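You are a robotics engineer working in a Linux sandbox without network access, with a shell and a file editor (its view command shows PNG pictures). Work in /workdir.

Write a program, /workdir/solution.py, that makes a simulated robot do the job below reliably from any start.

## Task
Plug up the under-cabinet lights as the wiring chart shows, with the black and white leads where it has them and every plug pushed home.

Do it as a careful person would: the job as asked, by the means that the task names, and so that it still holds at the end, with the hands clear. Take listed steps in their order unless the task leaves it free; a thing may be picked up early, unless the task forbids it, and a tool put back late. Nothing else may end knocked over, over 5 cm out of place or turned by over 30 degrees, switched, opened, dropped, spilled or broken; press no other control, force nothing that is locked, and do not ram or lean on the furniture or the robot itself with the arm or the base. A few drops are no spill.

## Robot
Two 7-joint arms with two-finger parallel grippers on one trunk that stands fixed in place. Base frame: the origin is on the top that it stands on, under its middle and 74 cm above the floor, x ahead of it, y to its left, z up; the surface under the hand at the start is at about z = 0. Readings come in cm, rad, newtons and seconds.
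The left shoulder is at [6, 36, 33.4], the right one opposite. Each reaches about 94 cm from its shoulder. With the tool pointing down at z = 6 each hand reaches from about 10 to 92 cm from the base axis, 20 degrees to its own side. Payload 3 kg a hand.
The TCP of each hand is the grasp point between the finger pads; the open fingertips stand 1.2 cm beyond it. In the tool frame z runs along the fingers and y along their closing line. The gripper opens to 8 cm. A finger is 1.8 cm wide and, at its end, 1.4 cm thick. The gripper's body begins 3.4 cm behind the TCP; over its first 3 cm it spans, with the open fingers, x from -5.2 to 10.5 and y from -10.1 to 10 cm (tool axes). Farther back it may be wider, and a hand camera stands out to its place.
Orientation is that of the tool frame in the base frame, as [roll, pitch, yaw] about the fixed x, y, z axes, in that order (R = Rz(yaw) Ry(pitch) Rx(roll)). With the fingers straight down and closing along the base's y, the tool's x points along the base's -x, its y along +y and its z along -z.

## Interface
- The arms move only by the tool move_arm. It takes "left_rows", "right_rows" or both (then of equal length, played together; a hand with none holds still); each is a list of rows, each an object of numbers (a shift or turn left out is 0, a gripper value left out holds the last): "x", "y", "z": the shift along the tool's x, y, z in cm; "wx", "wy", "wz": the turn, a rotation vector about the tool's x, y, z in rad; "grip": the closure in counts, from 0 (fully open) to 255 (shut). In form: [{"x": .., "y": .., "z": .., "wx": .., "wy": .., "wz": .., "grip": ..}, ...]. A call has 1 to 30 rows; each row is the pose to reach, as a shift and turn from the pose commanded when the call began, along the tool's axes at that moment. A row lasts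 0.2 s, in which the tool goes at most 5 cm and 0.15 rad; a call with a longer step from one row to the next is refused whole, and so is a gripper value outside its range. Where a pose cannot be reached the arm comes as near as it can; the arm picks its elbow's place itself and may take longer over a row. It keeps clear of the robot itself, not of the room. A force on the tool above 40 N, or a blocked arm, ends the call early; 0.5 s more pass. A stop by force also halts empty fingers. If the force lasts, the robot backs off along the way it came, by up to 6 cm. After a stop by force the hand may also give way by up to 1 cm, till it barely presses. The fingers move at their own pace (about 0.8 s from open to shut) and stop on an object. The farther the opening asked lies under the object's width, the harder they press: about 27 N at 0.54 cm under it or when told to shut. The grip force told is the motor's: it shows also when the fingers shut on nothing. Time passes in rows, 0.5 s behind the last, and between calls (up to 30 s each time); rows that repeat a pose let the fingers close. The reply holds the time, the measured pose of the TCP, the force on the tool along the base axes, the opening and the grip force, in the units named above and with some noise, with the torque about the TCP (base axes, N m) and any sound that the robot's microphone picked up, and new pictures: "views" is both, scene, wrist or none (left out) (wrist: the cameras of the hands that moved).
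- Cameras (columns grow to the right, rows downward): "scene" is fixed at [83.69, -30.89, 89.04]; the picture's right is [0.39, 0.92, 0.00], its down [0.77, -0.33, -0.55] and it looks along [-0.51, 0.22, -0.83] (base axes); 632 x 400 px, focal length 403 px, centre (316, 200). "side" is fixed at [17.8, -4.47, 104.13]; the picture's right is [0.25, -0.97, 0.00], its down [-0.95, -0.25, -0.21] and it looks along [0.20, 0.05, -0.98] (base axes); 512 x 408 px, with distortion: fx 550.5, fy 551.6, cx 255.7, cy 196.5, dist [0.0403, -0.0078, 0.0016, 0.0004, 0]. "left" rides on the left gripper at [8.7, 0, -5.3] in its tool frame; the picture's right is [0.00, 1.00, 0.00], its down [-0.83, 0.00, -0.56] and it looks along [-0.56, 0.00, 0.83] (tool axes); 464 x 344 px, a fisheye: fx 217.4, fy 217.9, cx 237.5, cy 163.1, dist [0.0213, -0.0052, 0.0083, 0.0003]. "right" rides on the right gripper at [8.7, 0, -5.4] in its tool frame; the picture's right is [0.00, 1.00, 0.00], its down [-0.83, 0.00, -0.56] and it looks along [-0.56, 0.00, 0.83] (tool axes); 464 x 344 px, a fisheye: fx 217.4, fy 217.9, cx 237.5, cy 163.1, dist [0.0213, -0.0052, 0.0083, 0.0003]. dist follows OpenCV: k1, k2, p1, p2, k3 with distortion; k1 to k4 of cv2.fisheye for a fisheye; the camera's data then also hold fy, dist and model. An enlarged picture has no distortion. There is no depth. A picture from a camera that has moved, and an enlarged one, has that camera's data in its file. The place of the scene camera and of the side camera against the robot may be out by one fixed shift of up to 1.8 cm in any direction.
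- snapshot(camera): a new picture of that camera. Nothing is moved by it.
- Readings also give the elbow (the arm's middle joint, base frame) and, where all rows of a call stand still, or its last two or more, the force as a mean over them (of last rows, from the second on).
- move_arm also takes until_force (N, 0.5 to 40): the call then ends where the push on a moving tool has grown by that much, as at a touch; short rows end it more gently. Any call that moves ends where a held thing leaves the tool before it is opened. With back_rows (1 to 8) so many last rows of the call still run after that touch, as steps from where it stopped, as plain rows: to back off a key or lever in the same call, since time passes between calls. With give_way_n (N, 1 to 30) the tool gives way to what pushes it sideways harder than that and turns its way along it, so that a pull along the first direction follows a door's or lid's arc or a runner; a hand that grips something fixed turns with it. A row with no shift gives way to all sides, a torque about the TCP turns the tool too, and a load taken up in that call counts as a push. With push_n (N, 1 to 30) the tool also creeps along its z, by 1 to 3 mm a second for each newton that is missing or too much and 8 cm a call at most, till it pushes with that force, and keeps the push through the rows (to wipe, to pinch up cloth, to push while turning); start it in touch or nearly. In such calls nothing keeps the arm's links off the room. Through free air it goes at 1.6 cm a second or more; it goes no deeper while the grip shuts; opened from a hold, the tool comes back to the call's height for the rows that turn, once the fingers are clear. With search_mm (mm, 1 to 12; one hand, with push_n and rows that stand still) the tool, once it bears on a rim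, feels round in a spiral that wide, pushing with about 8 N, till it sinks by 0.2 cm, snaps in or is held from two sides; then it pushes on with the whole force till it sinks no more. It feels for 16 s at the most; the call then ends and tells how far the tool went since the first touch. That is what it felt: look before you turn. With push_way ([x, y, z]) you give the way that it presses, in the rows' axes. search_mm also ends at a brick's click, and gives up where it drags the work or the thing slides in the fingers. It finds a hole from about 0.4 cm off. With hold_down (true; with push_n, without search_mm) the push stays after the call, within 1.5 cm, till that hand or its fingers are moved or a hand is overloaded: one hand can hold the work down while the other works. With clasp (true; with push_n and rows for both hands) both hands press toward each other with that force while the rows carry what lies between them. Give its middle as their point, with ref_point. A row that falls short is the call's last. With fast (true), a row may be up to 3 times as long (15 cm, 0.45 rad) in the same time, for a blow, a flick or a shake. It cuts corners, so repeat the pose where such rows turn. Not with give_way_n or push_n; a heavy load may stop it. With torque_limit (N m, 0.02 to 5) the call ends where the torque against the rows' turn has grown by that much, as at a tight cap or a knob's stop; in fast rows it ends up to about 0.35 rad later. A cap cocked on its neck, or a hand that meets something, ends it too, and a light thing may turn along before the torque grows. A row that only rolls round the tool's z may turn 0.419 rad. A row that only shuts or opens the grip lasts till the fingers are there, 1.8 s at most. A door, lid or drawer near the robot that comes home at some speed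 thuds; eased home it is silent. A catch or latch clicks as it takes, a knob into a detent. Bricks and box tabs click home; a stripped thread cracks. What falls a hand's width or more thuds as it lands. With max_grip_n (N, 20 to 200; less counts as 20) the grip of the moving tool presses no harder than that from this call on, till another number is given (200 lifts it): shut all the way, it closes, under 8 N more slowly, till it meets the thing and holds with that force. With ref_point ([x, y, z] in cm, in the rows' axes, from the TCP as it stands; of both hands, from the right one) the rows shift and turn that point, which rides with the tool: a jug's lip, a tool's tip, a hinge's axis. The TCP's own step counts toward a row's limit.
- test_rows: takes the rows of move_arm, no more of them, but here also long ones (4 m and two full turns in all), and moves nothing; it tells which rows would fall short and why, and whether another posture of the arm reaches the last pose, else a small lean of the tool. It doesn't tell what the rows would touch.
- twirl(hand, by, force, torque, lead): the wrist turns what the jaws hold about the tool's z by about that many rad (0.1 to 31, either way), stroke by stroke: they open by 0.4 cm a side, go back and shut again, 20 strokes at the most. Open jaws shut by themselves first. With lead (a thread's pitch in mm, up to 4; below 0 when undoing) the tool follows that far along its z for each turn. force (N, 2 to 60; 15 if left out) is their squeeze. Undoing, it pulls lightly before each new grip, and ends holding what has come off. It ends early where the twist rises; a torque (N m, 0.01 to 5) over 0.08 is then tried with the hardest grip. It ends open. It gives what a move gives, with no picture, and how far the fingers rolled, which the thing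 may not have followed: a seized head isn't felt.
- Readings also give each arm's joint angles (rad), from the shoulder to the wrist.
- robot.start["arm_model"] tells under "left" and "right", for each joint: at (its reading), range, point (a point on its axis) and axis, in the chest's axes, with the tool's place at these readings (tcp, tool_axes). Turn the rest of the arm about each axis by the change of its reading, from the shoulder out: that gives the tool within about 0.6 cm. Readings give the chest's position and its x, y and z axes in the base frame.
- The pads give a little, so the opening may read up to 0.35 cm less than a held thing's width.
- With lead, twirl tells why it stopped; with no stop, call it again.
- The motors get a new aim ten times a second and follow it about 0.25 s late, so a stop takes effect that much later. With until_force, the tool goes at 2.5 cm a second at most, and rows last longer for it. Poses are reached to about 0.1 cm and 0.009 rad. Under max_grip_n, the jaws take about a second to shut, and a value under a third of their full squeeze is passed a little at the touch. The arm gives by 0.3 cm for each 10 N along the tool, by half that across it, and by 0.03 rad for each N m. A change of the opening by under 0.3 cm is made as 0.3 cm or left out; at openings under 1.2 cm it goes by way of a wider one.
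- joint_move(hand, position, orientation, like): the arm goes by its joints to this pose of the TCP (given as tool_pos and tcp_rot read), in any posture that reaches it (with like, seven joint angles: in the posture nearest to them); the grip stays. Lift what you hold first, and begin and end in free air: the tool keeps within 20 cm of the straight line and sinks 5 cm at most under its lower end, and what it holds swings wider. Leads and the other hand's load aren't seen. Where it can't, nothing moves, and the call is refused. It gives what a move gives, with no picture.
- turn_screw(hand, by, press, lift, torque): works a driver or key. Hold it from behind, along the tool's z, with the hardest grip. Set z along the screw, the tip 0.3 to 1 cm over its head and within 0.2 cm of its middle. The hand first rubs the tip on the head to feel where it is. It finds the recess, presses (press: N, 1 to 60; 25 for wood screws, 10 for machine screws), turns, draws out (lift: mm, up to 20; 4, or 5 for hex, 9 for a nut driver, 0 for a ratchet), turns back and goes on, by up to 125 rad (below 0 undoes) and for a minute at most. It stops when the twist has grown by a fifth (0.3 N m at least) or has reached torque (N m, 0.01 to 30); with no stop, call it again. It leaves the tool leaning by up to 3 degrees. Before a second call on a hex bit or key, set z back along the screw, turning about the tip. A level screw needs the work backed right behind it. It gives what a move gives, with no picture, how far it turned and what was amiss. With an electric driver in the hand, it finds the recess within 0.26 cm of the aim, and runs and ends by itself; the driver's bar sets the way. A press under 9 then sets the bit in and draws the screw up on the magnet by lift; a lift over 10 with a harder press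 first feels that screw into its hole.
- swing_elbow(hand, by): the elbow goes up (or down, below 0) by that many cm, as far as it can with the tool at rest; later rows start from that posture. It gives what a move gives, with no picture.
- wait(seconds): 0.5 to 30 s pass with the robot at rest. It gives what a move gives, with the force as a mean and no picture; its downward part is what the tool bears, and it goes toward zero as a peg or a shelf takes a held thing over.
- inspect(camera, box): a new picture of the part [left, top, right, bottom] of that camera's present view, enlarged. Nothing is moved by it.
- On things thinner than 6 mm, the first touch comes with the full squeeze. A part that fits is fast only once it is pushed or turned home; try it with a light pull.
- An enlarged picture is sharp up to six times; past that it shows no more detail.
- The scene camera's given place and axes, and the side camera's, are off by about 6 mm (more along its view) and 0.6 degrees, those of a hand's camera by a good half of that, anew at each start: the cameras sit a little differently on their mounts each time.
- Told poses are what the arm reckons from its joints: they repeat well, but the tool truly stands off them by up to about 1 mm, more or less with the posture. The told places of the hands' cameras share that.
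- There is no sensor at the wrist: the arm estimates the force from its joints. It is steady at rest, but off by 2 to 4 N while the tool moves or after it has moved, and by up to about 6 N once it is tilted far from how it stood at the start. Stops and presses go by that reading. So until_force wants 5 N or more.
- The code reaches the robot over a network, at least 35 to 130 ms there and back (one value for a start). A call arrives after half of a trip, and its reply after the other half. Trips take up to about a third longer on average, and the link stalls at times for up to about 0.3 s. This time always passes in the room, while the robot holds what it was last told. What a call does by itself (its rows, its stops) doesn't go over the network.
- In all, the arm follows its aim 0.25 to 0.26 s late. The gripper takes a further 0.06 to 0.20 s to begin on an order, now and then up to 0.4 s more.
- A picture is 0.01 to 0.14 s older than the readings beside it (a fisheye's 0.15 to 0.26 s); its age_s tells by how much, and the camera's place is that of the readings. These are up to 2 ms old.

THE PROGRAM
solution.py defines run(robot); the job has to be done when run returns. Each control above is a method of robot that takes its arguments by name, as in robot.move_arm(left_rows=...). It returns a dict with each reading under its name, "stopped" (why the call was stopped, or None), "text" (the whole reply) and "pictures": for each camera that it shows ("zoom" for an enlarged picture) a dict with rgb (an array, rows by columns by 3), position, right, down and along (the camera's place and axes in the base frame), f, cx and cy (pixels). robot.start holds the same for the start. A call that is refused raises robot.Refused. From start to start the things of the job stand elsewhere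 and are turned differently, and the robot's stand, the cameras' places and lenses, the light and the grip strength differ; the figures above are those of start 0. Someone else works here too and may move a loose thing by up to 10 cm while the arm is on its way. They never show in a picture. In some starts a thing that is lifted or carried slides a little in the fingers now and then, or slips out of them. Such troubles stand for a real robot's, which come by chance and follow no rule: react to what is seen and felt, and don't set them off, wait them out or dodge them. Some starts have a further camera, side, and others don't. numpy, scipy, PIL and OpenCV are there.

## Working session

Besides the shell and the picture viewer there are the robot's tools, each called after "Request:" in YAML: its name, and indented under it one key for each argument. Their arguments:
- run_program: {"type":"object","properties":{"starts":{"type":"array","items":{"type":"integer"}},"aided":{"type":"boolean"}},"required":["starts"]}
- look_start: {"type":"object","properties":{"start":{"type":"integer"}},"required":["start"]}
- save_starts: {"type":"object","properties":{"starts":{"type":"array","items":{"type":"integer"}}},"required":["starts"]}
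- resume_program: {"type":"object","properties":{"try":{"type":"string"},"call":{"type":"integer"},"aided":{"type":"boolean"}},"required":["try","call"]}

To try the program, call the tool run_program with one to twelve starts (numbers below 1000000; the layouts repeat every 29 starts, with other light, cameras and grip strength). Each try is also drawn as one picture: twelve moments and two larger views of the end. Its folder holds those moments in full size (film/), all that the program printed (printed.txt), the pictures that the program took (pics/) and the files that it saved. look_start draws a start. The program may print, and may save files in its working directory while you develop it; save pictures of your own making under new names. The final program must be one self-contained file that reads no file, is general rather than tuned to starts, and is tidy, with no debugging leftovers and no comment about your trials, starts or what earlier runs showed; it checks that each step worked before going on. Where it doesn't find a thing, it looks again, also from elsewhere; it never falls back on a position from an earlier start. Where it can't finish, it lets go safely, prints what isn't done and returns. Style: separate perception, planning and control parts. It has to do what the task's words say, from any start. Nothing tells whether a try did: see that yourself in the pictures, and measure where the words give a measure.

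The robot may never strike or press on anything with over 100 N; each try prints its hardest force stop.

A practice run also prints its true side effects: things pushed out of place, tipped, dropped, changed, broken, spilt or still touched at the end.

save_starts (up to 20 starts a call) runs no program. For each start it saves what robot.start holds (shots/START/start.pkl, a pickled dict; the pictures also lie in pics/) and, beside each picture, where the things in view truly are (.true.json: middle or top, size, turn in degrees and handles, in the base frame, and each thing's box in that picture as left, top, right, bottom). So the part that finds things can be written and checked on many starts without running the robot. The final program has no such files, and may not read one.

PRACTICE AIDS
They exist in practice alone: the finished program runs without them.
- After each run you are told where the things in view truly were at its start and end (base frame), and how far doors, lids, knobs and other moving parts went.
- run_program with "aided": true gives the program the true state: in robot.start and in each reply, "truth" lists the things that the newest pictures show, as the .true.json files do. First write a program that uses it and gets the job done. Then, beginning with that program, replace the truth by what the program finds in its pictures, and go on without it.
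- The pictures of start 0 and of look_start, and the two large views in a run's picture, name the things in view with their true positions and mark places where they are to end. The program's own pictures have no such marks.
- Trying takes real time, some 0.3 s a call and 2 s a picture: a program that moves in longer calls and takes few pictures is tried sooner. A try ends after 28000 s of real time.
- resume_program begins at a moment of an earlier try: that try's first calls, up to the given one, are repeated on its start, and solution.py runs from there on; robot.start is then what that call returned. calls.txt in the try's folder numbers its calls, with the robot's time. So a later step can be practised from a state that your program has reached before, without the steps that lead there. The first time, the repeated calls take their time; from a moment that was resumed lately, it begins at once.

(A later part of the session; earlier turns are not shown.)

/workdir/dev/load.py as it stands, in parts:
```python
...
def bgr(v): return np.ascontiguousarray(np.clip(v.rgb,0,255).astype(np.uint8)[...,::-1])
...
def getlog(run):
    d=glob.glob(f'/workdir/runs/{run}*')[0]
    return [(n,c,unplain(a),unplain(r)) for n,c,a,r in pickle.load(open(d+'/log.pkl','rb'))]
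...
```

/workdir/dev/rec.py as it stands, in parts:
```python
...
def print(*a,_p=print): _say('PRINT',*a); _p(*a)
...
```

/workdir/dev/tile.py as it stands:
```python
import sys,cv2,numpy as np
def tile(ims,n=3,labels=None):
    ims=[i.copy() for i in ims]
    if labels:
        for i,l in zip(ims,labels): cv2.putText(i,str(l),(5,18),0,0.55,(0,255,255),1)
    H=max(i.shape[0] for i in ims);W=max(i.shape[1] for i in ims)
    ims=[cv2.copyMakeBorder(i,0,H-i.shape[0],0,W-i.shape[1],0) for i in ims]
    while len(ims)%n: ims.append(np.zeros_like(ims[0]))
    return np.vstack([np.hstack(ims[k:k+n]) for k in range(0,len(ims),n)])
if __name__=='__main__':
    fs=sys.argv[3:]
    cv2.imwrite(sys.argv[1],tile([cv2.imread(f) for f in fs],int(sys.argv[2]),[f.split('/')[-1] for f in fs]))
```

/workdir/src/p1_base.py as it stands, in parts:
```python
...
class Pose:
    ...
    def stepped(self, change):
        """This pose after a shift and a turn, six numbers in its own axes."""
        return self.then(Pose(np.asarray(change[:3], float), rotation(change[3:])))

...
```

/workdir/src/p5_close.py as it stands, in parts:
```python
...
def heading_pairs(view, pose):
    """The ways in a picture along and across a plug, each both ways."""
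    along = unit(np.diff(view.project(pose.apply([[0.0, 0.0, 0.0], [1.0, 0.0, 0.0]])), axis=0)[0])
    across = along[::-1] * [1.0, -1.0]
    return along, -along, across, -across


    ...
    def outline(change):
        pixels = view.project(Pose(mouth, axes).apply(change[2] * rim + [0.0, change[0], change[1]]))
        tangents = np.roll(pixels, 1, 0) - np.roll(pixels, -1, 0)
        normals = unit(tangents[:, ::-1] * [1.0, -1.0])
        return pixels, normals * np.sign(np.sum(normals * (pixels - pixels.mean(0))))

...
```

```bash
cd /workdir && cat src/p3_rail.py src/p4_table.py src/p6_chart.py
```

```text
# ======================================================================================
# Perception: the hand's camera and the rail
# ======================================================================================

def pad_edges(gap):
    """Edges of the dark finger pads in the tool frame: their starts, ends and a point inside."""
    tip, rear, step, far = np.array([[0.80, 0.95, 1.10], [0.85, 0.94, -0.65],
                                     [0.86, 0.81, -0.47], [-0.85, 0.80, -0.48]])
    out = np.array([0.0, 1.0, 0.0])
    starts = [tip - 0.55 * out, tip + 0.1 * (rear - tip), step + 0.12 * (far - step), far - 0.45 * out]
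    ends = [tip - 0.1 * out, tip + 0.9 * (rear - tip), step + 0.9 * (far - step), far - 0.08 * out]
    inside = 4 * [(rear + step) / 2 - 0.4 * out]
    halves = [np.array(points) + out * gap / 2 for points in (starts, ends, inside)]
    return [np.vstack([half, half * [1.0, -1.0, 1.0]]) for half in halves]


def find_mount(view, gap):
    """Where the camera truly sits on the tool, from a picture of the pads in the tool frame."""
    def mount(change):
        return Pose(view.camera.position + change[:3], rotation(change[3:]) @ view.camera.axes)

    def outline(change):
        return edge_points(view.placed(mount(change)), *pad_edges(gap), 8)

    images = [log_grey(view.rgb)]
    depths = np.outer(np.linspace(-1.2, 1.2, 9), np.r_[view.camera.axes[:, 2], 0.0, 0.0, 0.0])
    start = best_start(images, outline, depths, int(0.1 * view.focal), 0.15)
    change, on_edge = fit_outline(images, outline, np.zeros(6), 3 * [0.25] + 3 * [0.004],
                                  (8, 6, 4, 4), 0.04, start)
    return mount(change) if on_edge.mean() > 0.7 else None


@dataclass
class Rail:
    """The rail's frame has x into the sockets and y toward the supply, whose socket is its origin."""
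    pose: Pose

    def mouth(self, socket):
        return self.pose.apply([0.0, -SOCKET_ALONG[socket], 0.0])

    def covers(self, points):
        x, y, _ = self.pose.local(points).T
        return (x > -1.0) & (y > -SOCKET_ALONG[-1] - 6.0) & (y < 7.0)

    def seat(self, socket):
        """The pose of a plug that is home in a socket."""
        return Pose(self.mouth(socket) - PLUG_HALF * self.pose.axes[:, 0], self.pose.axes)


def find_holes(view):
    """The places of small round dark spots on a light ground, were they at the sockets' height."""
    cell = 0.08
    frame = np.array([[0, 0], [0, 1], [1, 0], [1, 1]]) * view.rgb.shape[1::-1]
    bounds, eye = view.on_plane(frame, SOCKET_Z * UP)[:, :2], view.camera.position[:2]
    flat = flatten([view], np.maximum(bounds.min(0), eye - 45), np.minimum(bounds.max(0), eye + 45),
                   cell, SOCKET_Z)
    grey = log_grey(flat.rgb, 1.2)
    spots = peaks(blur(np.min(neighbours(grey, 0.62 / cell), 0) - grey, 1.0), 1.0 / cell, 0.35)
    return flat.on_plane(spots[:40], SOCKET_Z * UP)


def find_rail(holes):
    """The rail whose row of sockets explains most of these holes, if it explains enough."""
    if len(holes) < 2:
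        return None
    tree, best = cKDTree(holes), None
    for first, second in itertools.permutations(holes, 2):
        length = np.linalg.norm(second - first)
        way = (second - first) / max(length, 1e-6)
        if length < 12 or np.cross(way, first)[2] < 0:
            continue
        for start in np.nonzero(np.abs(SOCKET_ALONG - SOCKET_ALONG[:, None] - length) < 0.5)[0]:
            misses, nearest = tree.query(first + (SOCKET_ALONG - SOCKET_ALONG[start])[:, None] * way)
            score = np.sum(np.maximum(1 - (misses / 0.6) ** 2, 0))
            if best is None or score > best[0]:
                best = score, misses < 0.6, nearest
    if best is None or best[1].sum() < 8:
        return None
    way, origin = np.polyfit(SOCKET_ALONG[best[1]], holes[best[2][best[1]]], 1)
    middle = SOCKET_ALONG[best[1]].mean()
    return Rail(Pose(origin + middle * (way - unit(way)), turned(np.arctan2(way[0], -way[1]))))


# ======================================================================================
# Perception: the leads on the table
# ======================================================================================

@dataclass(eq=False)
class Plug:
    """A plug's frame has its origin in the middle of the body and x along the pin."""
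    colour: str
    pose: Pose
    socket: int = None
    doubt: float = 0.0

    def distance(self, other):
        tail = [-PLUG_HALF, 0.0, 0.0]
        return np.linalg.norm(self.pose.apply([tail, [PLUG_HALF, 0.0, 0.0]])
                              - other.apply([tail, [PLUG_HALF, 0.0, 0.0]]), axis=1).mean()


@dataclass
class Lead:
    plugs: tuple
    cord: np.ndarray
    cost: float

    @property
    def colour(self):
        return self.plugs[0].colour


class TableMap:
    """A flattened view of the table, and how sure it is that a pixel shows a white thing, a black
    thing or anything but the table. The table is told by its tint, which shadows keep."""

    def __init__(self, views, low, high, cell):
        self.view, self.cell = flatten(views, low, high, cell, PLUG_SIDE), cell
        self.seen = cv2.erode(np.uint8(self.view.rgb.max(-1) > 0), disc(5)) > 0
        light = np.log(blur(self.view.rgb, 0.8) + 8.0)
        tint = blur(light[..., 0] - light[..., 2], 0.7)
        table_tint = np.percentile(tint[self.seen], 60)
        bare = self.seen & (np.abs(tint - table_tint) < 0.3 * table_tint)
        table = self.spread(light, bare)
        pale = 1 - tint / np.maximum(table[..., 0] - table[..., 2], 0.1)
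        self.thing = np.clip(np.abs(pale) / 0.35 - 0.3, 0, 1) * self.seen
        contrast = light - table
        self.colour = {"white": np.clip(contrast[..., 2] / 0.65, 0, 1) * self.thing,
                       "black": np.clip(-contrast[..., 0] / 0.65, 0, 1) * (0.5 + 0.5 * self.thing) * self.seen}
        solid = cv2.morphologyEx(np.uint8(self.thing > 0.6), cv2.MORPH_CLOSE, disc(0.35 / cell))
        self.bulky = cv2.morphologyEx(solid, cv2.MORPH_OPEN, disc(3.1 / cell)) > 0

    def spread(self, image, known):
        """The mean of the known pixels round each pixel."""
        size = image.shape[1::-1]
        coarse = tuple(max(int(side * self.cell), 2) for side in size)
        total, weight = [blur(cv2.resize(np.float32(part), coarse, interpolation=cv2.INTER_AREA), 3.0)
                         for part in (image * known[..., None], known)]
        mean = (total + 0.01 * np.median(image[known], 0)) / (weight[..., None] + 0.01)
        return cv2.resize(np.float32(mean), size)

    def at(self, image, points, outside=0.0):
        return sample(np.float32(image), self.view.project(points), outside)


def plug_kernel(yaw, cell):
    """Weights that answer to a plug's body: set within it, against beside it and at its shoulders."""
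    reach = int(2.8 / cell)
    x, y = np.meshgrid(*2 * [np.arange(-reach, reach + 1) * cell])
    along, across = np.abs(x * np.cos(yaw) + y * np.sin(yaw)), np.abs(y * np.cos(yaw) - x * np.sin(yaw))

    def patch(middle_along, half_along, middle_across, half_across):
        weights = (np.clip((half_along - np.abs(along - middle_along)) / cell + 0.5, 0, 1)
                   * np.clip((half_across - np.abs(across - middle_across)) / cell + 0.5, 0, 1))
        return weights / weights.sum()

    return np.float32(0.4 * patch(0.0, 1.3, 0.0, 0.3) + 0.6 * patch(0.0, 1.3, 0.45, 0.15)
                      - 0.3 * patch(0.0, 1.3, 1.1, 0.25) - 0.4 * patch(2.1, 0.4, 0.7, 0.25))


def find_plugs(table, colour, rail):
    """What may be loose plugs of a colour, each once for either way that it may point."""
    image = np.float32(table.colour[colour] * (0.2 + 0.8 * table.thing))
    yaws = np.arange(36) * np.pi / 36
    scores = np.stack([cv2.filter2D(image, -1, plug_kernel(yaw, table.cell)) for yaw in yaws])
    score, plugs = scores.max(0) * ~table.bulky, []
    for column, row in peaks(score, 0.9 / table.cell, 0.45)[:24]:
        middle = table.view.on_plane([column, row], PLUG_SIDE * UP)
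        if rail.covers(middle):
            continue
        for yaw in yaws[scores[:, row, column].argmax()] + np.array([0.0, np.pi]):
            pose = Pose(middle, turned(yaw))
            ahead = np.outer(np.linspace(2.7, 4.2, 8), [1.0, 0.0, 0.0])
            cord_ahead = table.at(table.colour[colour], pose.apply(ahead)).mean()
            doubt = 12 * max(0.8 - score[row, column], 0.0) + 2 * cord_ahead
            plugs.append(Plug(colour, pose, doubt=doubt))
    return plugs


def cord_end(table, plug):
    """Where a plug's cord begins in the map, in cm, and the way that it runs from there: x, y, way."""
    base, behind = table.view.project(plug.pose.apply([[-1.7, 0.0, 0.0], [-2.7, 0.0, 0.0]])) * table.cell
    return np.r_[base, bearing(behind - base)]


def varied(states, costs):
    """The indices of the cheapest states (x, y, way), the best first, with few that are alike."""
    def cheapest(indices, size):
        cells = np.round(states[indices] / size) @ [1.0, 2e3, 4e6]
        return np.sort(np.unique(cells, return_index=True)[1])

    order = np.argsort(costs)
    distinct = order[cheapest(order, [0.2, 0.2, 0.15])]
    return distinct[np.union1d(np.arange(len(distinct))[:100], cheapest(distinct, [0.4, 0.4, 0.35])[:250])]


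def follow_cord(table, plug, others):
    """Follow a plug's cord by a beam search over smooth curves. Gives a lead for each of the other
    plugs that such a curve runs into after about a lead's length, and the cord's first stretch
    with its cost."""
    step, turns = 0.5, np.array([-0.4, -0.27, -0.17, -0.1, -0.04, 0.0, 0.04, 0.1, 0.17, 0.27, 0.4])
    own = table.colour[plug.colour]
    hidden = np.maximum(0.6 * table.thing, 0.7 * ~table.seen)
    targets = np.reshape([cord_end(table, other) for other in others], (-1, 3))

    def value(image, places):
        pixels = np.clip(np.round(places / table.cell).astype(int), 0, np.array(image.shape[::-1]) - 1)
        return image[pixels[:, 1], pixels[:, 0]]

    def curve(count, state):
        points = []
        for step_places, step_parents in trail[count - 1::-1]:
            points.append(step_places[state])
            state = step_parents[state]
        return table.view.on_plane(np.array(points[::-1]) / table.cell, CORD_RADIUS * UP)

    start = cord_end(table, plug)[None]
    places, ways, bends, costs = start[:, :2], start[:, 2], np.zeros(1), np.zeros(1)
    trail, found, stub = [], {}, None
    for length in np.arange(step, CORD_LENGTH + 7, step):
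        parents, turn = np.repeat(np.arange(len(places)), len(turns)), np.tile(turns, len(places))
        ways = ways[parents] + turn
        forward = np.stack([np.cos(ways), np.sin(ways)], -1)
        places, side = places[parents] + step * forward, 0.5 * forward[:, ::-1] * [1.0, -1.0]
        ridge = ((value(own, places) + value(own, places - step / 2 * forward)) / 2
                 - 0.35 * np.minimum(value(own, places + side), value(own, places - side)))
        support = np.minimum(np.maximum(ridge / 0.85, value(hidden, places)), 1.0)
        costs = costs[parents] + 2.5 * step * (1 - support) + 2 * turn ** 2 + 6 * (turn - bends[parents]) ** 2
        kept = varied(np.column_stack([places, ways]), costs)
        places, ways, bends, costs = places[kept], ways[kept], turn[kept], costs[kept]
        trail.append((places, parents[kept]))
        if length <= STUB_LENGTH:
            stub = curve(len(trail), 0), costs[0]
        if costs[0] > 6 + 0.4 * length:
            break
        if length > CORD_LENGTH - 7:
            misses = (np.sum((places[:, None] - targets[:, :2]) ** 2, -1) / 0.4 ** 2
                      + (wrap(ways[:, None] + np.pi - targets[:, 2]) / 0.35) ** 2)
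            totals = costs[:, None] + misses + ((length - CORD_LENGTH) / 1.4) ** 2
            for other, state in enumerate(totals.argmin(0)):
                if totals[state, other] < found.get(other, [WORST_LEAD])[0]:
                    found[other] = totals[state, other], len(trail), state
    return [Lead((plug, others[other]), curve(count, state), cost)
            for other, (cost, count, state) in found.items()], stub


def untraced_lead(plugs, stubs):
    """Two plugs taken as one lead although only the first stretch of each one's cord is known."""
    (first, first_cost), (second, second_cost) = stubs
    apart = np.linalg.norm(first[-1] - second[-1])
    between = np.linspace(first[-1], second[-1], int(2 * apart) + 2)[1:-1]
    too_far = max(apart + 2 * STUB_LENGTH - CORD_LENGTH, 0.0)
    return Lead(plugs, np.vstack([first, between, second[::-1]]), 28.0 + first_cost + second_cost + 3 * too_far)


def surprise(plugs, earlier):
    """How unlikely it is that two plugs belong together, by where the leads lay before or, if that
    isn't known, by whether the plugs lie side by side."""
    def moved(distance):
        return 4 * distance / (distance + 1.5)

    first, second = plugs
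    if not earlier:
        return 2 * moved(abs(first.pose.local(second.pose.position)[0]) + 4 * abs(wrap(first.pose.yaw - second.pose.yaw)))
    return min(moved(first.distance(one.pose)) + moved(second.distance(other.pose))
               for lead in earlier for one, other in (lead.plugs, lead.plugs[::-1]))


def best_leads(leads, count):
    """The best set of at most so many leads of which no two claim the same plug, and its worth."""
    best = 0.0, []
    for index, lead in enumerate(leads if count else []):
        if count * (WORST_LEAD - lead.cost) <= best[0]:
            break
        free = [other for other in leads[index + 1:]
                if all(np.linalg.norm(one.pose.position - two.pose.position) > 1.0
                       for one in lead.plugs for two in other.plugs)]
        worth, rest = best_leads(free, count - 1)
        if worth + WORST_LEAD - lead.cost > best[0]:
            best = worth + WORST_LEAD - lead.cost, [lead] + rest
    return best


def find_leads(table, wires, rail, seated, earlier):
    """The leads for these wires of one colour, given the plugs that are in sockets, by socket, and
    the leads as they lay before."""
    colour = wires[0].colour
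    loose = [plug for plug in find_plugs(table, colour, rail)
             if all(np.linalg.norm(table.view.project(plug.pose.position)
                                   - table.view.project(other.pose.position)) * table.cell > 1.0
                    for other in seated.values())]
    choices = [(plug, loose[index + 1:]) for index, plug in enumerate(loose)]
    for wire in wires:
        ends = [seated[socket] for socket in wire.sockets if socket in seated]
        choices += [(ends[0], ends[1:]), (ends[1], [])] if len(ends) == 2 else [(end, loose) for end in ends]
    leads, stubs = [], {}
    for plug, others in choices:
        traced, stubs[plug] = follow_cord(table, plug, others)
        leads += traced
    leads += [untraced_lead((plug, other), (stubs[plug], stubs[other])) for plug, others in choices
              for other in others if plug.distance(other.pose) > 1.5]
    earlier = [lead for lead in earlier if lead.colour == colour]
    for lead in leads:
        lead.cost += surprise(lead.plugs, earlier) + sum(plug.doubt for plug in lead.plugs)
    likely = sorted((lead for lead in leads if lead.cost < WORST_LEAD), key=lambda lead: lead.cost)
    return best_leads(likely, len(wires))[1]


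# ======================================================================================
# Perception: the wiring chart
# ======================================================================================

@dataclass
class Wire:
    colour: str
    sockets: tuple


def find_sheets(view, lean):
    """Frames that the chart may have, by the row of its three yellow pucks: x runs along that row
    from the first puck, y down the sheet. The row is level, and its length is made PUCK_ROW."""
    light = np.log(blur(view.rgb, 1.5) + 8.0)
    yellow = light[..., :2].mean(-1) - light[..., 2]
    spots = np.max([yellow - np.max(neighbours(yellow, radius), 0) for radius in (9, 13, 18)], 0)
    rays = unit(view.rays(peaks(blur(spots, 2.0), 10, 0.1)[:6]))
    for first, middle, last in itertools.permutations(rays, 3):
        row = unit(np.cross(UP, np.cross(first, last)))
        near, _ = np.linalg.lstsq(np.column_stack([-first, last]), PUCK_ROW * row, rcond=None)[0]
        down = np.cos(lean) * np.cross(row, UP) - np.sin(lean) * UP
        sheet = Pose(view.camera.position + near * first, np.column_stack([row, down, np.cross(row, down)]))
        facing = near > 0 and first @ sheet.axes[:, 2] > 0.3
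        if facing and row @ np.cross(middle, UP) > 0:
            x, y, _ = sheet.local(view.on_plane(view.project(view.camera.position + middle), sheet.position,
                                                sheet.axes[:, 2]))
            if abs(x / PUCK_ROW - 0.5) < 0.15 and abs(y) < 0.4:
                yield sheet


def runs(flags):
    """The first and the last index of each run of true values."""
    return np.nonzero(np.diff(np.r_[0, flags, 0]))[0].reshape(-1, 2) - [0, 1]


def trace_wires(view, sheet, palest):
    """The wires on a sheet, or None. Each drops from one socket, runs across and rises to another;
    it is drawn solid for a black lead and in outline for a white one. `palest` is the share of
    the paper's brightness up to which a pixel counts as ink."""
    cell, (low, high) = 0.05, CHART_WIRES
    x, y = np.meshgrid(np.arange(low[0], high[0], cell), np.arange(low[1], high[1], cell))
    grey = sample(blur(view.rgb.mean(-1), 0.5), view.project(sheet.apply(np.stack([x, y, 0 * x], -1))))
    shade = grey / np.maximum(cv2.morphologyEx(blur(grey, 2.0), cv2.MORPH_CLOSE, disc(1.4 / cell)), 1.0)
    ink = cv2.morphologyEx(np.uint8(blur(shade, 0.8) < palest), cv2.MORPH_CLOSE, np.ones((11, 11), np.uint8))
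    columns = runs(ink[:16].mean(0) > 0.7).mean(1).astype(int)
    if len(columns) != len(SOCKETS):
        return None
    mates, colours = [], []
    for column in columns:
        depth = runs(ink[:, max(column - 6, 0):column + 7].any(1))[0, 1]
        across = runs(ink[max(depth - 10, 0):depth + 1].any(0))
        ends = across[np.abs(across - column).min(1).argmin()]
        mates.append(int(np.abs(columns - ends[np.abs(ends - column).argmax()]).argmin()))
        colours.append("black" if shade[:16, max(column - 2, 0):column + 3].mean() < 0.55 else "white")
    if all(mate != own and mates[mate] == own and colours[mate] == colours[own] for own, mate in enumerate(mates)):
        return [Wire(colours[own], (own, mate)) for own, mate in enumerate(mates) if own < mate]
    return None


def read_chart(view):
    readings = (trace_wires(view, sheet, palest) for lean in CHART_LEANS for sheet in find_sheets(view, lean)
                for palest in (0.9, 0.94, 0.84))
    return next(filter(None, readings), None)
```

```bash
cd /workdir && cat dev/build.sh dev/rec.py dev/load.py dev/v_fit.py dev/t_held.py dev/v_elbow.py
```

```text
#!/bin/bash
cd /workdir; cat src/p*.py > solution.py; [ "$1" = final ] || cat dev/rec.py >> solution.py; python3 -c "import ast;ast.parse(open('solution.py').read())"


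# ---- development recorder (not part of the final program) ----
import pickle as _pk, time as _tm, traceback as _tb
_LOG=[]; _TXT=[]
def _plain(x):
    if isinstance(x,(View,Pose,Plug,Lead,Rail,Grasp,Step,Wire)): return ('@',type(x).__name__,{k:_plain(v) for k,v in vars(x).items()})
    if isinstance(x,(list,tuple)): return [_plain(v) for v in x]
    if isinstance(x,dict): return {k:_plain(v) for k,v in x.items()}
    if isinstance(x,(Scene,TableMap,Hand,Job)): return None
    return x
def _say(*a): _TXT.append(' '.join(str(np.round(v,2)) if isinstance(v,(np.ndarray,float)) else str(v) for v in a))
_N=[0]
def _wrap(name):
    f=globals()[name]
    def g(*a,**k):
        pa=_plain(a); r=f(*a,**k); _LOG.append((name,_N[0],pa,_plain(r)))
        if name=='next_step' and r: _say('== call',_N[0],'step',SOCKETS[r.socket],r.plug.colour,r.grasp.side,r.plug.pose.position[:2],'yaw',round(np.degrees(r.plug.pose.yaw)),'clash',float(r.grasp.clash),'pitch',r.grasp.pitch,'cost',float(r.cost),*(('DRAG',r.grasp.along,r.grasp.skew,(r.aside.position-r.grasp.tool.position)[:2]) if r.aside else ()))
        if name=='next_step' and not r: _say('== call',_N[0],'NO STEP')
        if name=='read_chart': _say('chart',r and ' '.join('%s%d-%d'%(x.colour[0],*x.sockets) for x in r))
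        if name=='plan_roll' and r: _say('roll',r)
        if name=='find_leads': _say('leads',a[1][0].colour,np.array([l.cost for l in r]).round(0),[len(l.cord)/2 for l in r])
        if name in('find_resting_plug','find_held_plug'):
            g0=a[1].pose if name=='find_resting_plug' else a[2]
            d=r and g0.inverse().then(r)
            _say(_N[0],name[5:],*((d.position,np.degrees(Rotation.from_matrix(d.axes).as_rotvec()).round(1)) if r else ['NONE']))
        if name=='meeting_point': _say('mouth',r,r-a[1])
        if name=='find_socket' and r is None: _say('socket NONE')
        return r
    globals()[name]=g
for _n in ('find_mount','find_resting_plug','find_held_plug','find_socket','meeting_point','next_step','find_leads','find_rail','read_chart','plan_roll'): _wrap(_n)
_tm_init=TableMap.__init__
def _tmi(self,views,low,high,cell):
    _LOG.append(('table',_N[0],_plain((views,low,high,cell)),None)); _tm_init(self,views,low,high,cell)
TableMap.__init__=_tmi
class _Robot:
    def __init__(s,r): s._r=r; s.start=r.start; s.Refused=r.Refused
    def __getattr__(s,n):
        def g(**k):
            rep=getattr(s._r,n)(**k); _N[0]+=1
            if n!='inspect':
                side='left' if 'left_rows' in k else 'right'
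                _LOG.append(('call',_N[0],k,{a:b for a,b in rep.items() if a not in('pictures','text')}))
                if rep.get('stopped') or rep.get('heard') or 'push_n' in k: _say('  call',_N[0],side,'stopped:',str(rep.get('stopped')).split(': ',1)[-1][:70],'heard:',rep.get('heard'),rep[side+'_tool_pos'],'F',rep[side+'_contact_force'],'gap',rep[side+'_finger_gap'],*[(b) for a,b in rep.items() if 'went since' in a])
            elif rep.get('truth'): _LOG.append(('truth',_N[0],None,rep['truth']))
            return rep
        return g
_run=run
def print(*a,_p=print): _say('PRINT',*a); _p(*a)
def run(robot):
    try: _run(_Robot(robot))
    except Exception: print(_tb.format_exc())
    open('log.txt','w').write('\n'.join(_TXT)+'\n'); _pk.dump(_LOG,open('log.pkl','wb'))
import sys,pickle,glob,time,os
sys.path.insert(0,'/workdir/dev')
from tile import tile
def _src(n): return ''.join(open(f).read() for f in sorted(glob.glob('/workdir/src/p*.py'))[:n])
exec(compile(_src(int(os.environ.get('NP',99))),'all','exec'))
np.set_printoptions(suppress=True,linewidth=200,precision=2)
def told(x):
    p=x['pic']; tool=Pose(x['p'],x['R'])
    return tool.inverse().then(Pose(p['position'],Rotation.from_matrix(np.array([p['right'],p['down'],p['along']]).T).as_matrix()))
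def mkview(p,cam): return View(p['rgb'],cam,p['f'],np.array([p['cx'],p['cy']])-0.5)
def survey(s):
    f=glob.glob(f'/workdir/runs/01[012]_start{s}/out.pkl')[0]
    o=pickle.load(open(f,'rb')); V={}
    for side in ('left','right'):
        xs=[x for x in o if x['side']==side]
        ms=[told(x) for x in xs]
        m=Pose(np.mean([a.position for a in ms],0),Rotation.from_matrix([a.axes for a in ms]).mean().as_matrix())
        x=[x for x in xs if x['tag']=='finger'][0]
        m2=find_mount(mkview(x['pic'],m),x['gap'])
        if m2 is None: print('no mount',s,side); m2=m
        for x in xs: V.setdefault((x['tag'],side),[]).append(mkview(x['pic'],Pose(x['p'],x['R']).then(m2)))
    truth={}
    for x in o:
        for t in x['truth'] or []: truth[(t['name'],)+tuple(t['centre'])]=t
    V['truth']=list(truth.values())
    return V
def bgr(v): return np.ascontiguousarray(np.clip(v.rgb,0,255).astype(np.uint8)[...,::-1])
def show(im): return np.ascontiguousarray(im.transpose(1,0,2)[::-1,::-1])
def draw_leads(table,leads,extra=()):
    im=bgr(table.view); P=lambda p: np.round(table.view.project(p)).astype(np.int32)
    cols=[(0,0,255),(0,255,0),(255,0,0),(0,255,255),(255,0,255),(255,255,0),(0,128,255)]
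    for p in extra: cv2.circle(im,tuple(P(p.pose.position).tolist()),2,(0,0,0),-1)
    for l,c in zip(leads,cols):
        cv2.polylines(im,[P(l.cord)],False,c,1)
        for p in l.plugs: cv2.polylines(im,[P(p.pose.apply([[-1.4,.65,0],[1.4,.65,0],[2.4,0,0],[1.4,-.65,0],[-1.4,-.65,0]]))],True,c,1)
    return show(im)
def unplain(x):
    if isinstance(x,tuple) and x and x[0]=='@': return globals()[x[1]](**{k:unplain(v) for k,v in x[2].items()})
    if isinstance(x,list): return [unplain(v) for v in x]
    if isinstance(x,dict): return {k:unplain(v) for k,v in x.items()}
    return x
def getlog(run):
    d=glob.glob(f'/workdir/runs/{run}*')[0]
    return [(n,c,unplain(a),unplain(r)) for n,c,a,r in pickle.load(open(d+'/log.pkl','rb'))]
SH={'left':np.array([6,36,33.4]),'right':np.array([6,-36,33.4])}
WIRES=[Wire("black", (0, 1)), Wire("black", (2, 4)), Wire("white", (3, 5)), Wire("white", (6, 8)),Wire("white", (7, 9)), Wire("white", (10, 11))]
def draw_plan(table,sc,steps):
    im=bgr(table.view); P=lambda p: np.round(table.view.project(np.asarray(p)*[1,1,0])).astype(np.int32)
    for p in sc.fixed[::3]:
        if not sc.rail.covers(p): cv2.circle(im,tuple(P(p).tolist()),1,(0,0,255) if p[2]>5 else (0,200,255),-1)
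    for l in sc.leads: cv2.polylines(im,[P(sc.cords[l.plugs[0]])],False,(255,255,0),1)
    for st in steps:
        for tool,col in ((st.grasp.tool,(0,255,0)),(st.aside,(255,0,255))):
            if tool is None: continue
            for lo,hi,h,b in hand_boxes(st.grasp.gap)[[0,2,3,4]]:
                cv2.polylines(im,[P(tool.apply([[lo,-h,b],[lo,h,b],[hi,h,b],[hi,-h,b]]))],True,col,1)
    return show(im)
exec(open('/workdir/dev/load.py').read())
L=getlog(sys.argv[1]); name=sys.argv[2]; sel=[int(x) for x in sys.argv[3:]]
ims=[];labs=[]
for n,c,a,r in L:
    if n!=name or (sel and c not in sel): continue
    v=a[0]; im=(255*(bgr(v)/255.)**0.75).astype(np.uint8)
    r2=globals()[name](*a)
    if name=='find_socket':
        if r2 is not None:
            p=v.project(r2[0]+r2[1]); cv2.drawMarker(im,tuple(np.round(p).astype(int).tolist()),(0,255,0),0,8)
    else:
        pose=r2 or (a[1].pose if name=='find_resting_plug' else a[2])
        pts,_=silhouette(v,pose)
        for p in v.project(pose.apply(pts)): cv2.circle(im,tuple(np.round(p).astype(int).tolist()),1,(0,255,0) if r2 else (0,0,255),-1)
    ims.append(im); labs.append(c)
print(labs)
cv2.imwrite('dev/t.png',tile(ims[:9],3,labs))
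exec(open('/workdir/dev/load.py').read())
L=[x for r in sys.argv[1:] for x in getlog(r)]
_fo=fit_outline; last={}
def fit_outline(image,outline,*a):
    r=_fo(image,outline,*a); last['r']=r; last['o']=outline(r[0]); last['im']=image; return r
rng=np.random.default_rng(0)
for n,c,a,r in L:
    if n!='find_held_plug': continue
    r2=find_held_plug(*a); ch,on=last['r']; px,nm=last['o']
    o,ri=find_edges(last['im'],px,nm,4)
    out=[]
    for k in range(4):
        d=np.array([rng.uniform(-.4,.4),0,rng.uniform(-.3,.3),0,rng.uniform(-.25,.25),0])
        r3=find_held_plug(a[0],a[1],a[2].then(Pose(d[:3],rotation(d[3:]))),a[3])
        if r3 is None: out.append('NONE'); continue
        e=a[2].inverse().then(r3); out.append(np.r_[e.apply([2.4,0,0])[[0,2]]-[2.4,0],np.degrees(Rotation.from_matrix(e.axes).as_rotvec()[1]).round(0)])
    print(c,a[1],r2 is not None,ch[[0,2]],np.degrees(ch[4]).round(1),on.mean().round(2),len(on),np.percentile(ri,[25,50]).round(3)*100,*out)
exec(open('/workdir/dev/load.py').read())
for run in sys.argv[1:]:
  L=getlog(run)
  for side in ('left','right'):
    C=[(c,r) for n,c,a,r in L if n=='call' and side+'_rows' in a]
    J=np.array([r[side+'_joint angles'] for c,r in C]); E=np.array([r[side+'_elbow'] for c,r in C])
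    print(run,side,'jmin',J.min(0),'jmax',J.max(0),'elbow zmin',E[:,2].min(),'y',E[:,1].min(),E[:,1].max())
    if len(sys.argv)==2:
      for (c,r),j,e in zip(C,J,E):
        if r[side+'_tool_pos'][2]>30: print('  ',c,np.array(r[side+'_tool_pos']).round(0),j,e.round(0))
```

```bash
cd /workdir && cat > dev/t_rej.py <<'EOF'
exec(open('/workdir/dev/load.py').read())
_fo=fit_outline; last={}
def fit_outline(image,outline,*a):
    r=_fo(image,outline,*a); last['r']=r; last['o']=outline(r[0]); last['im']=image; return r
ims=[];labs=[]
for run in sys.argv[1:]:
  for n,c,a,r in getlog(run):
    if n not in('find_held_plug','find_resting_plug'): continue
    r2=globals()[n](*a)
    if r2 is not None: continue
    ch,on=last['r']; px,nm=last['o']
    g=a[1].pose if n=='find_resting_plug' else a[2]
    sides=[on[nm@w>0.7] for w in heading_pairs(a[0],g.stepped(ch))]
    print(run,c,n,ch[:3],np.degrees(ch[3:]),on.mean().round(2),[(len(s),round(float(s.mean()),2)) for s in sides if len(s)])
    im=(255*(bgr(a[0])/255.)**0.75).astype(np.uint8)
    for p,o in zip(px,on): cv2.circle(im,tuple(np.round(p).astype(int).tolist()),1,(0,255,0) if o else (0,0,255),-1)
    ims.append(im); labs.append(c)
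if ims: cv2.imwrite('dev/t.png',tile(ims[:9],3,labs))
EOF
python3 dev/t_rej.py 014_start7 014_start9 013_start7
```

```text
014_start7 98 find_held_plug [ 0.31 -0.    0.1 ] [-0.01 14.97 -0.16] 0.75 [(16, 1.0), (8, 0.12), (2, 1.0), (2, 1.0)]
014_start7 116 find_held_plug [ 0.26 -0.01  0.05] [-0.   15.07 -0.17] 0.61 [(16, 0.81), (8, 0.12), (2, 0.5), (2, 1.0)]
014_start7 118 find_held_plug [ 0.27 -0.01  0.06] [-0.05 15.64 -0.11] 0.76 [(16, 1.0), (8, 0.12), (3, 1.0), (2, 1.0)]
014_start7 180 find_held_plug [0.28 0.01 0.1 ] [-0.   14.86 -0.08] 0.75 [(16, 1.0), (8, 0.12), (2, 1.0), (2, 1.0)]
014_start7 236 find_held_plug [-0.7   0.01 -0.44] [0.13 9.59 0.04] 0.4 [(15, 1.0), (9, 0.0), (5, 0.2), (11, 0.0)]
014_start9 98 find_held_plug [-0.08 -0.   -0.06] [-0.07  1.33  0.03] 0.67 [(15, 0.87), (7, 0.0), (2, 1.0), (3, 1.0)]
014_start9 100 find_held_plug [ 0.22 -0.01  0.05] [-0.14 15.17 -0.13] 0.75 [(15, 1.0), (7, 0.14), (4, 0.5), (3, 1.0)]
014_start9 286 find_resting_plug [0.2  0.01 0.05] [-1.45 -0.76  2.96] 0.79 [(10, 0.0), (9, 0.78), (48, 0.81), (48, 0.94)]
014_start9 315 find_held_plug [ 0.14 -0.01  0.05] [-0.09  7.86  0.1 ] 0.7 [(15, 0.87), (7, 0.14), (3, 1.0), (3, 1.0)]Traceback (most recent call last):
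  File "/workdir/dev/t_rej.py", line 7, in <module>
    for n,c,a,r in getlog(run):
                   ~~~~~~^^^^^
  File "<string>", line 44, in getlog
  File "<string>", line 38, in unplain
  File "<string>", line 38, in unplain
TypeError: Grasp.__init__() missing 1 required positional argument: 'side'
```

View /workdir/dev/t.png

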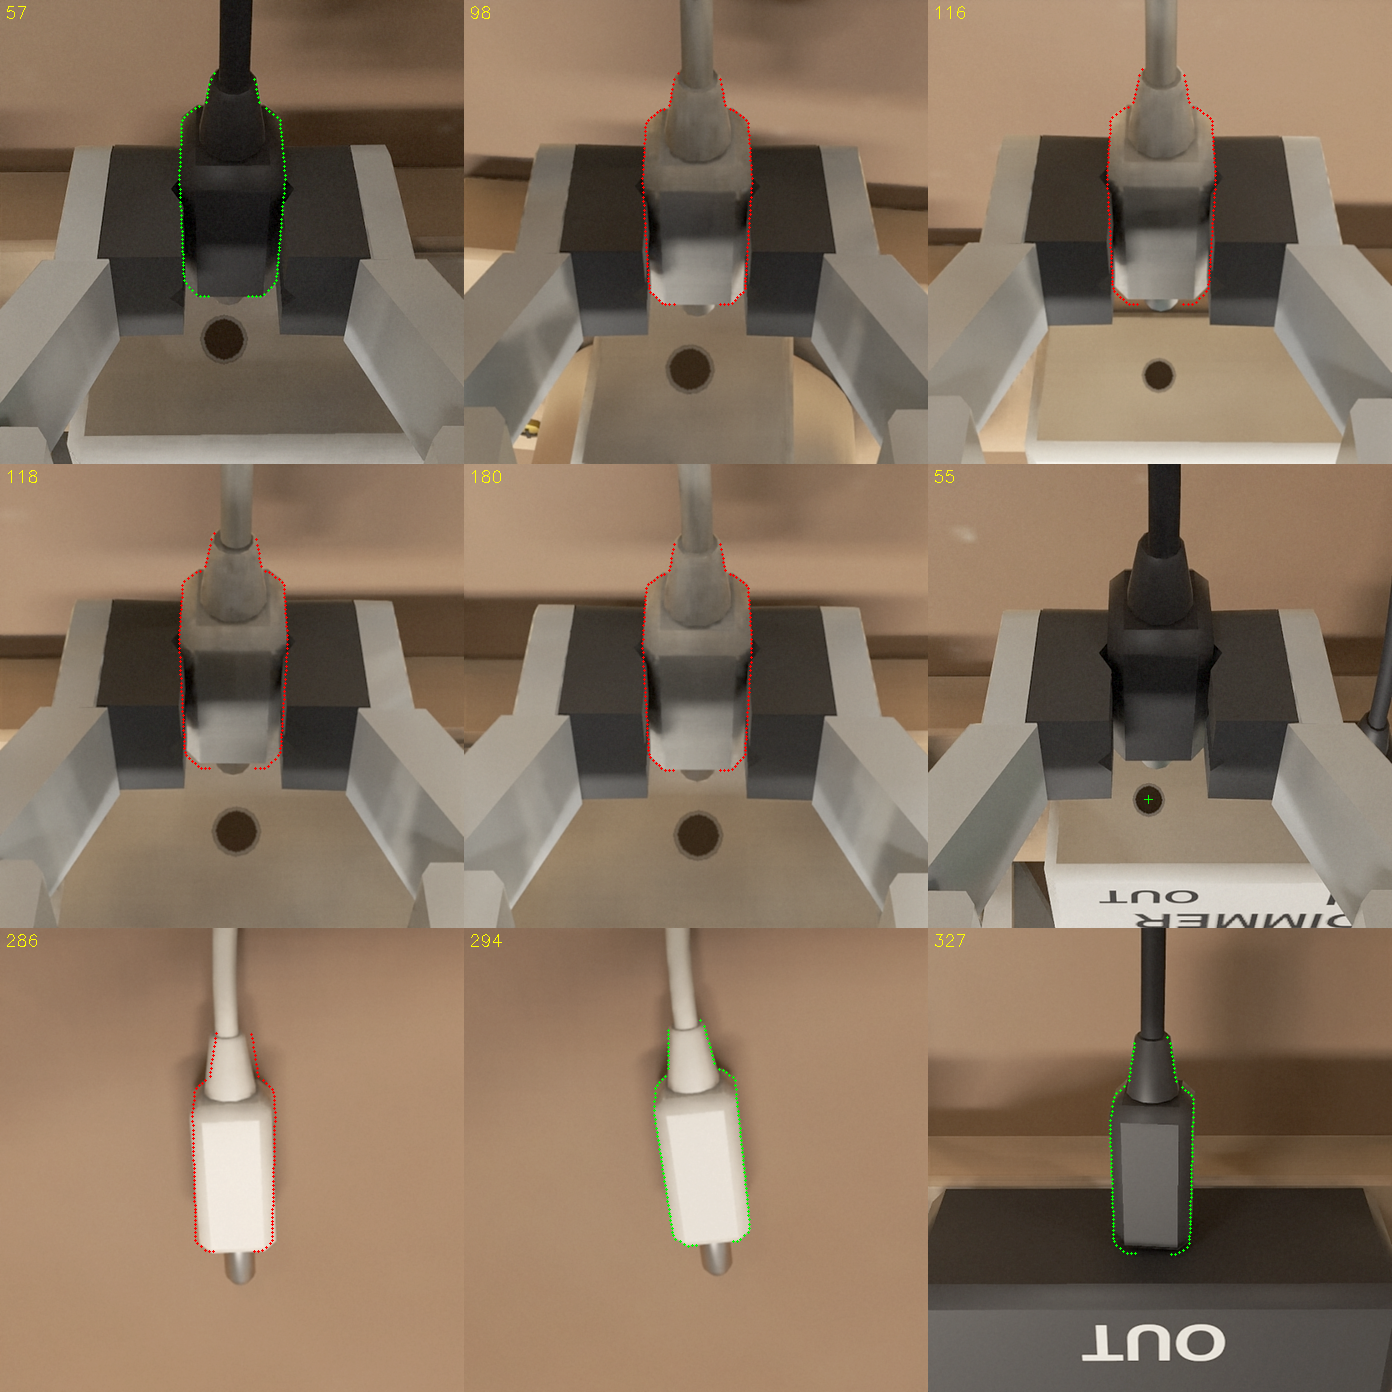

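```bash
cd /workdir && python3 dev/t_rej.py 014_start7 014_start9 >/dev/null
```

```text
(no output)
```

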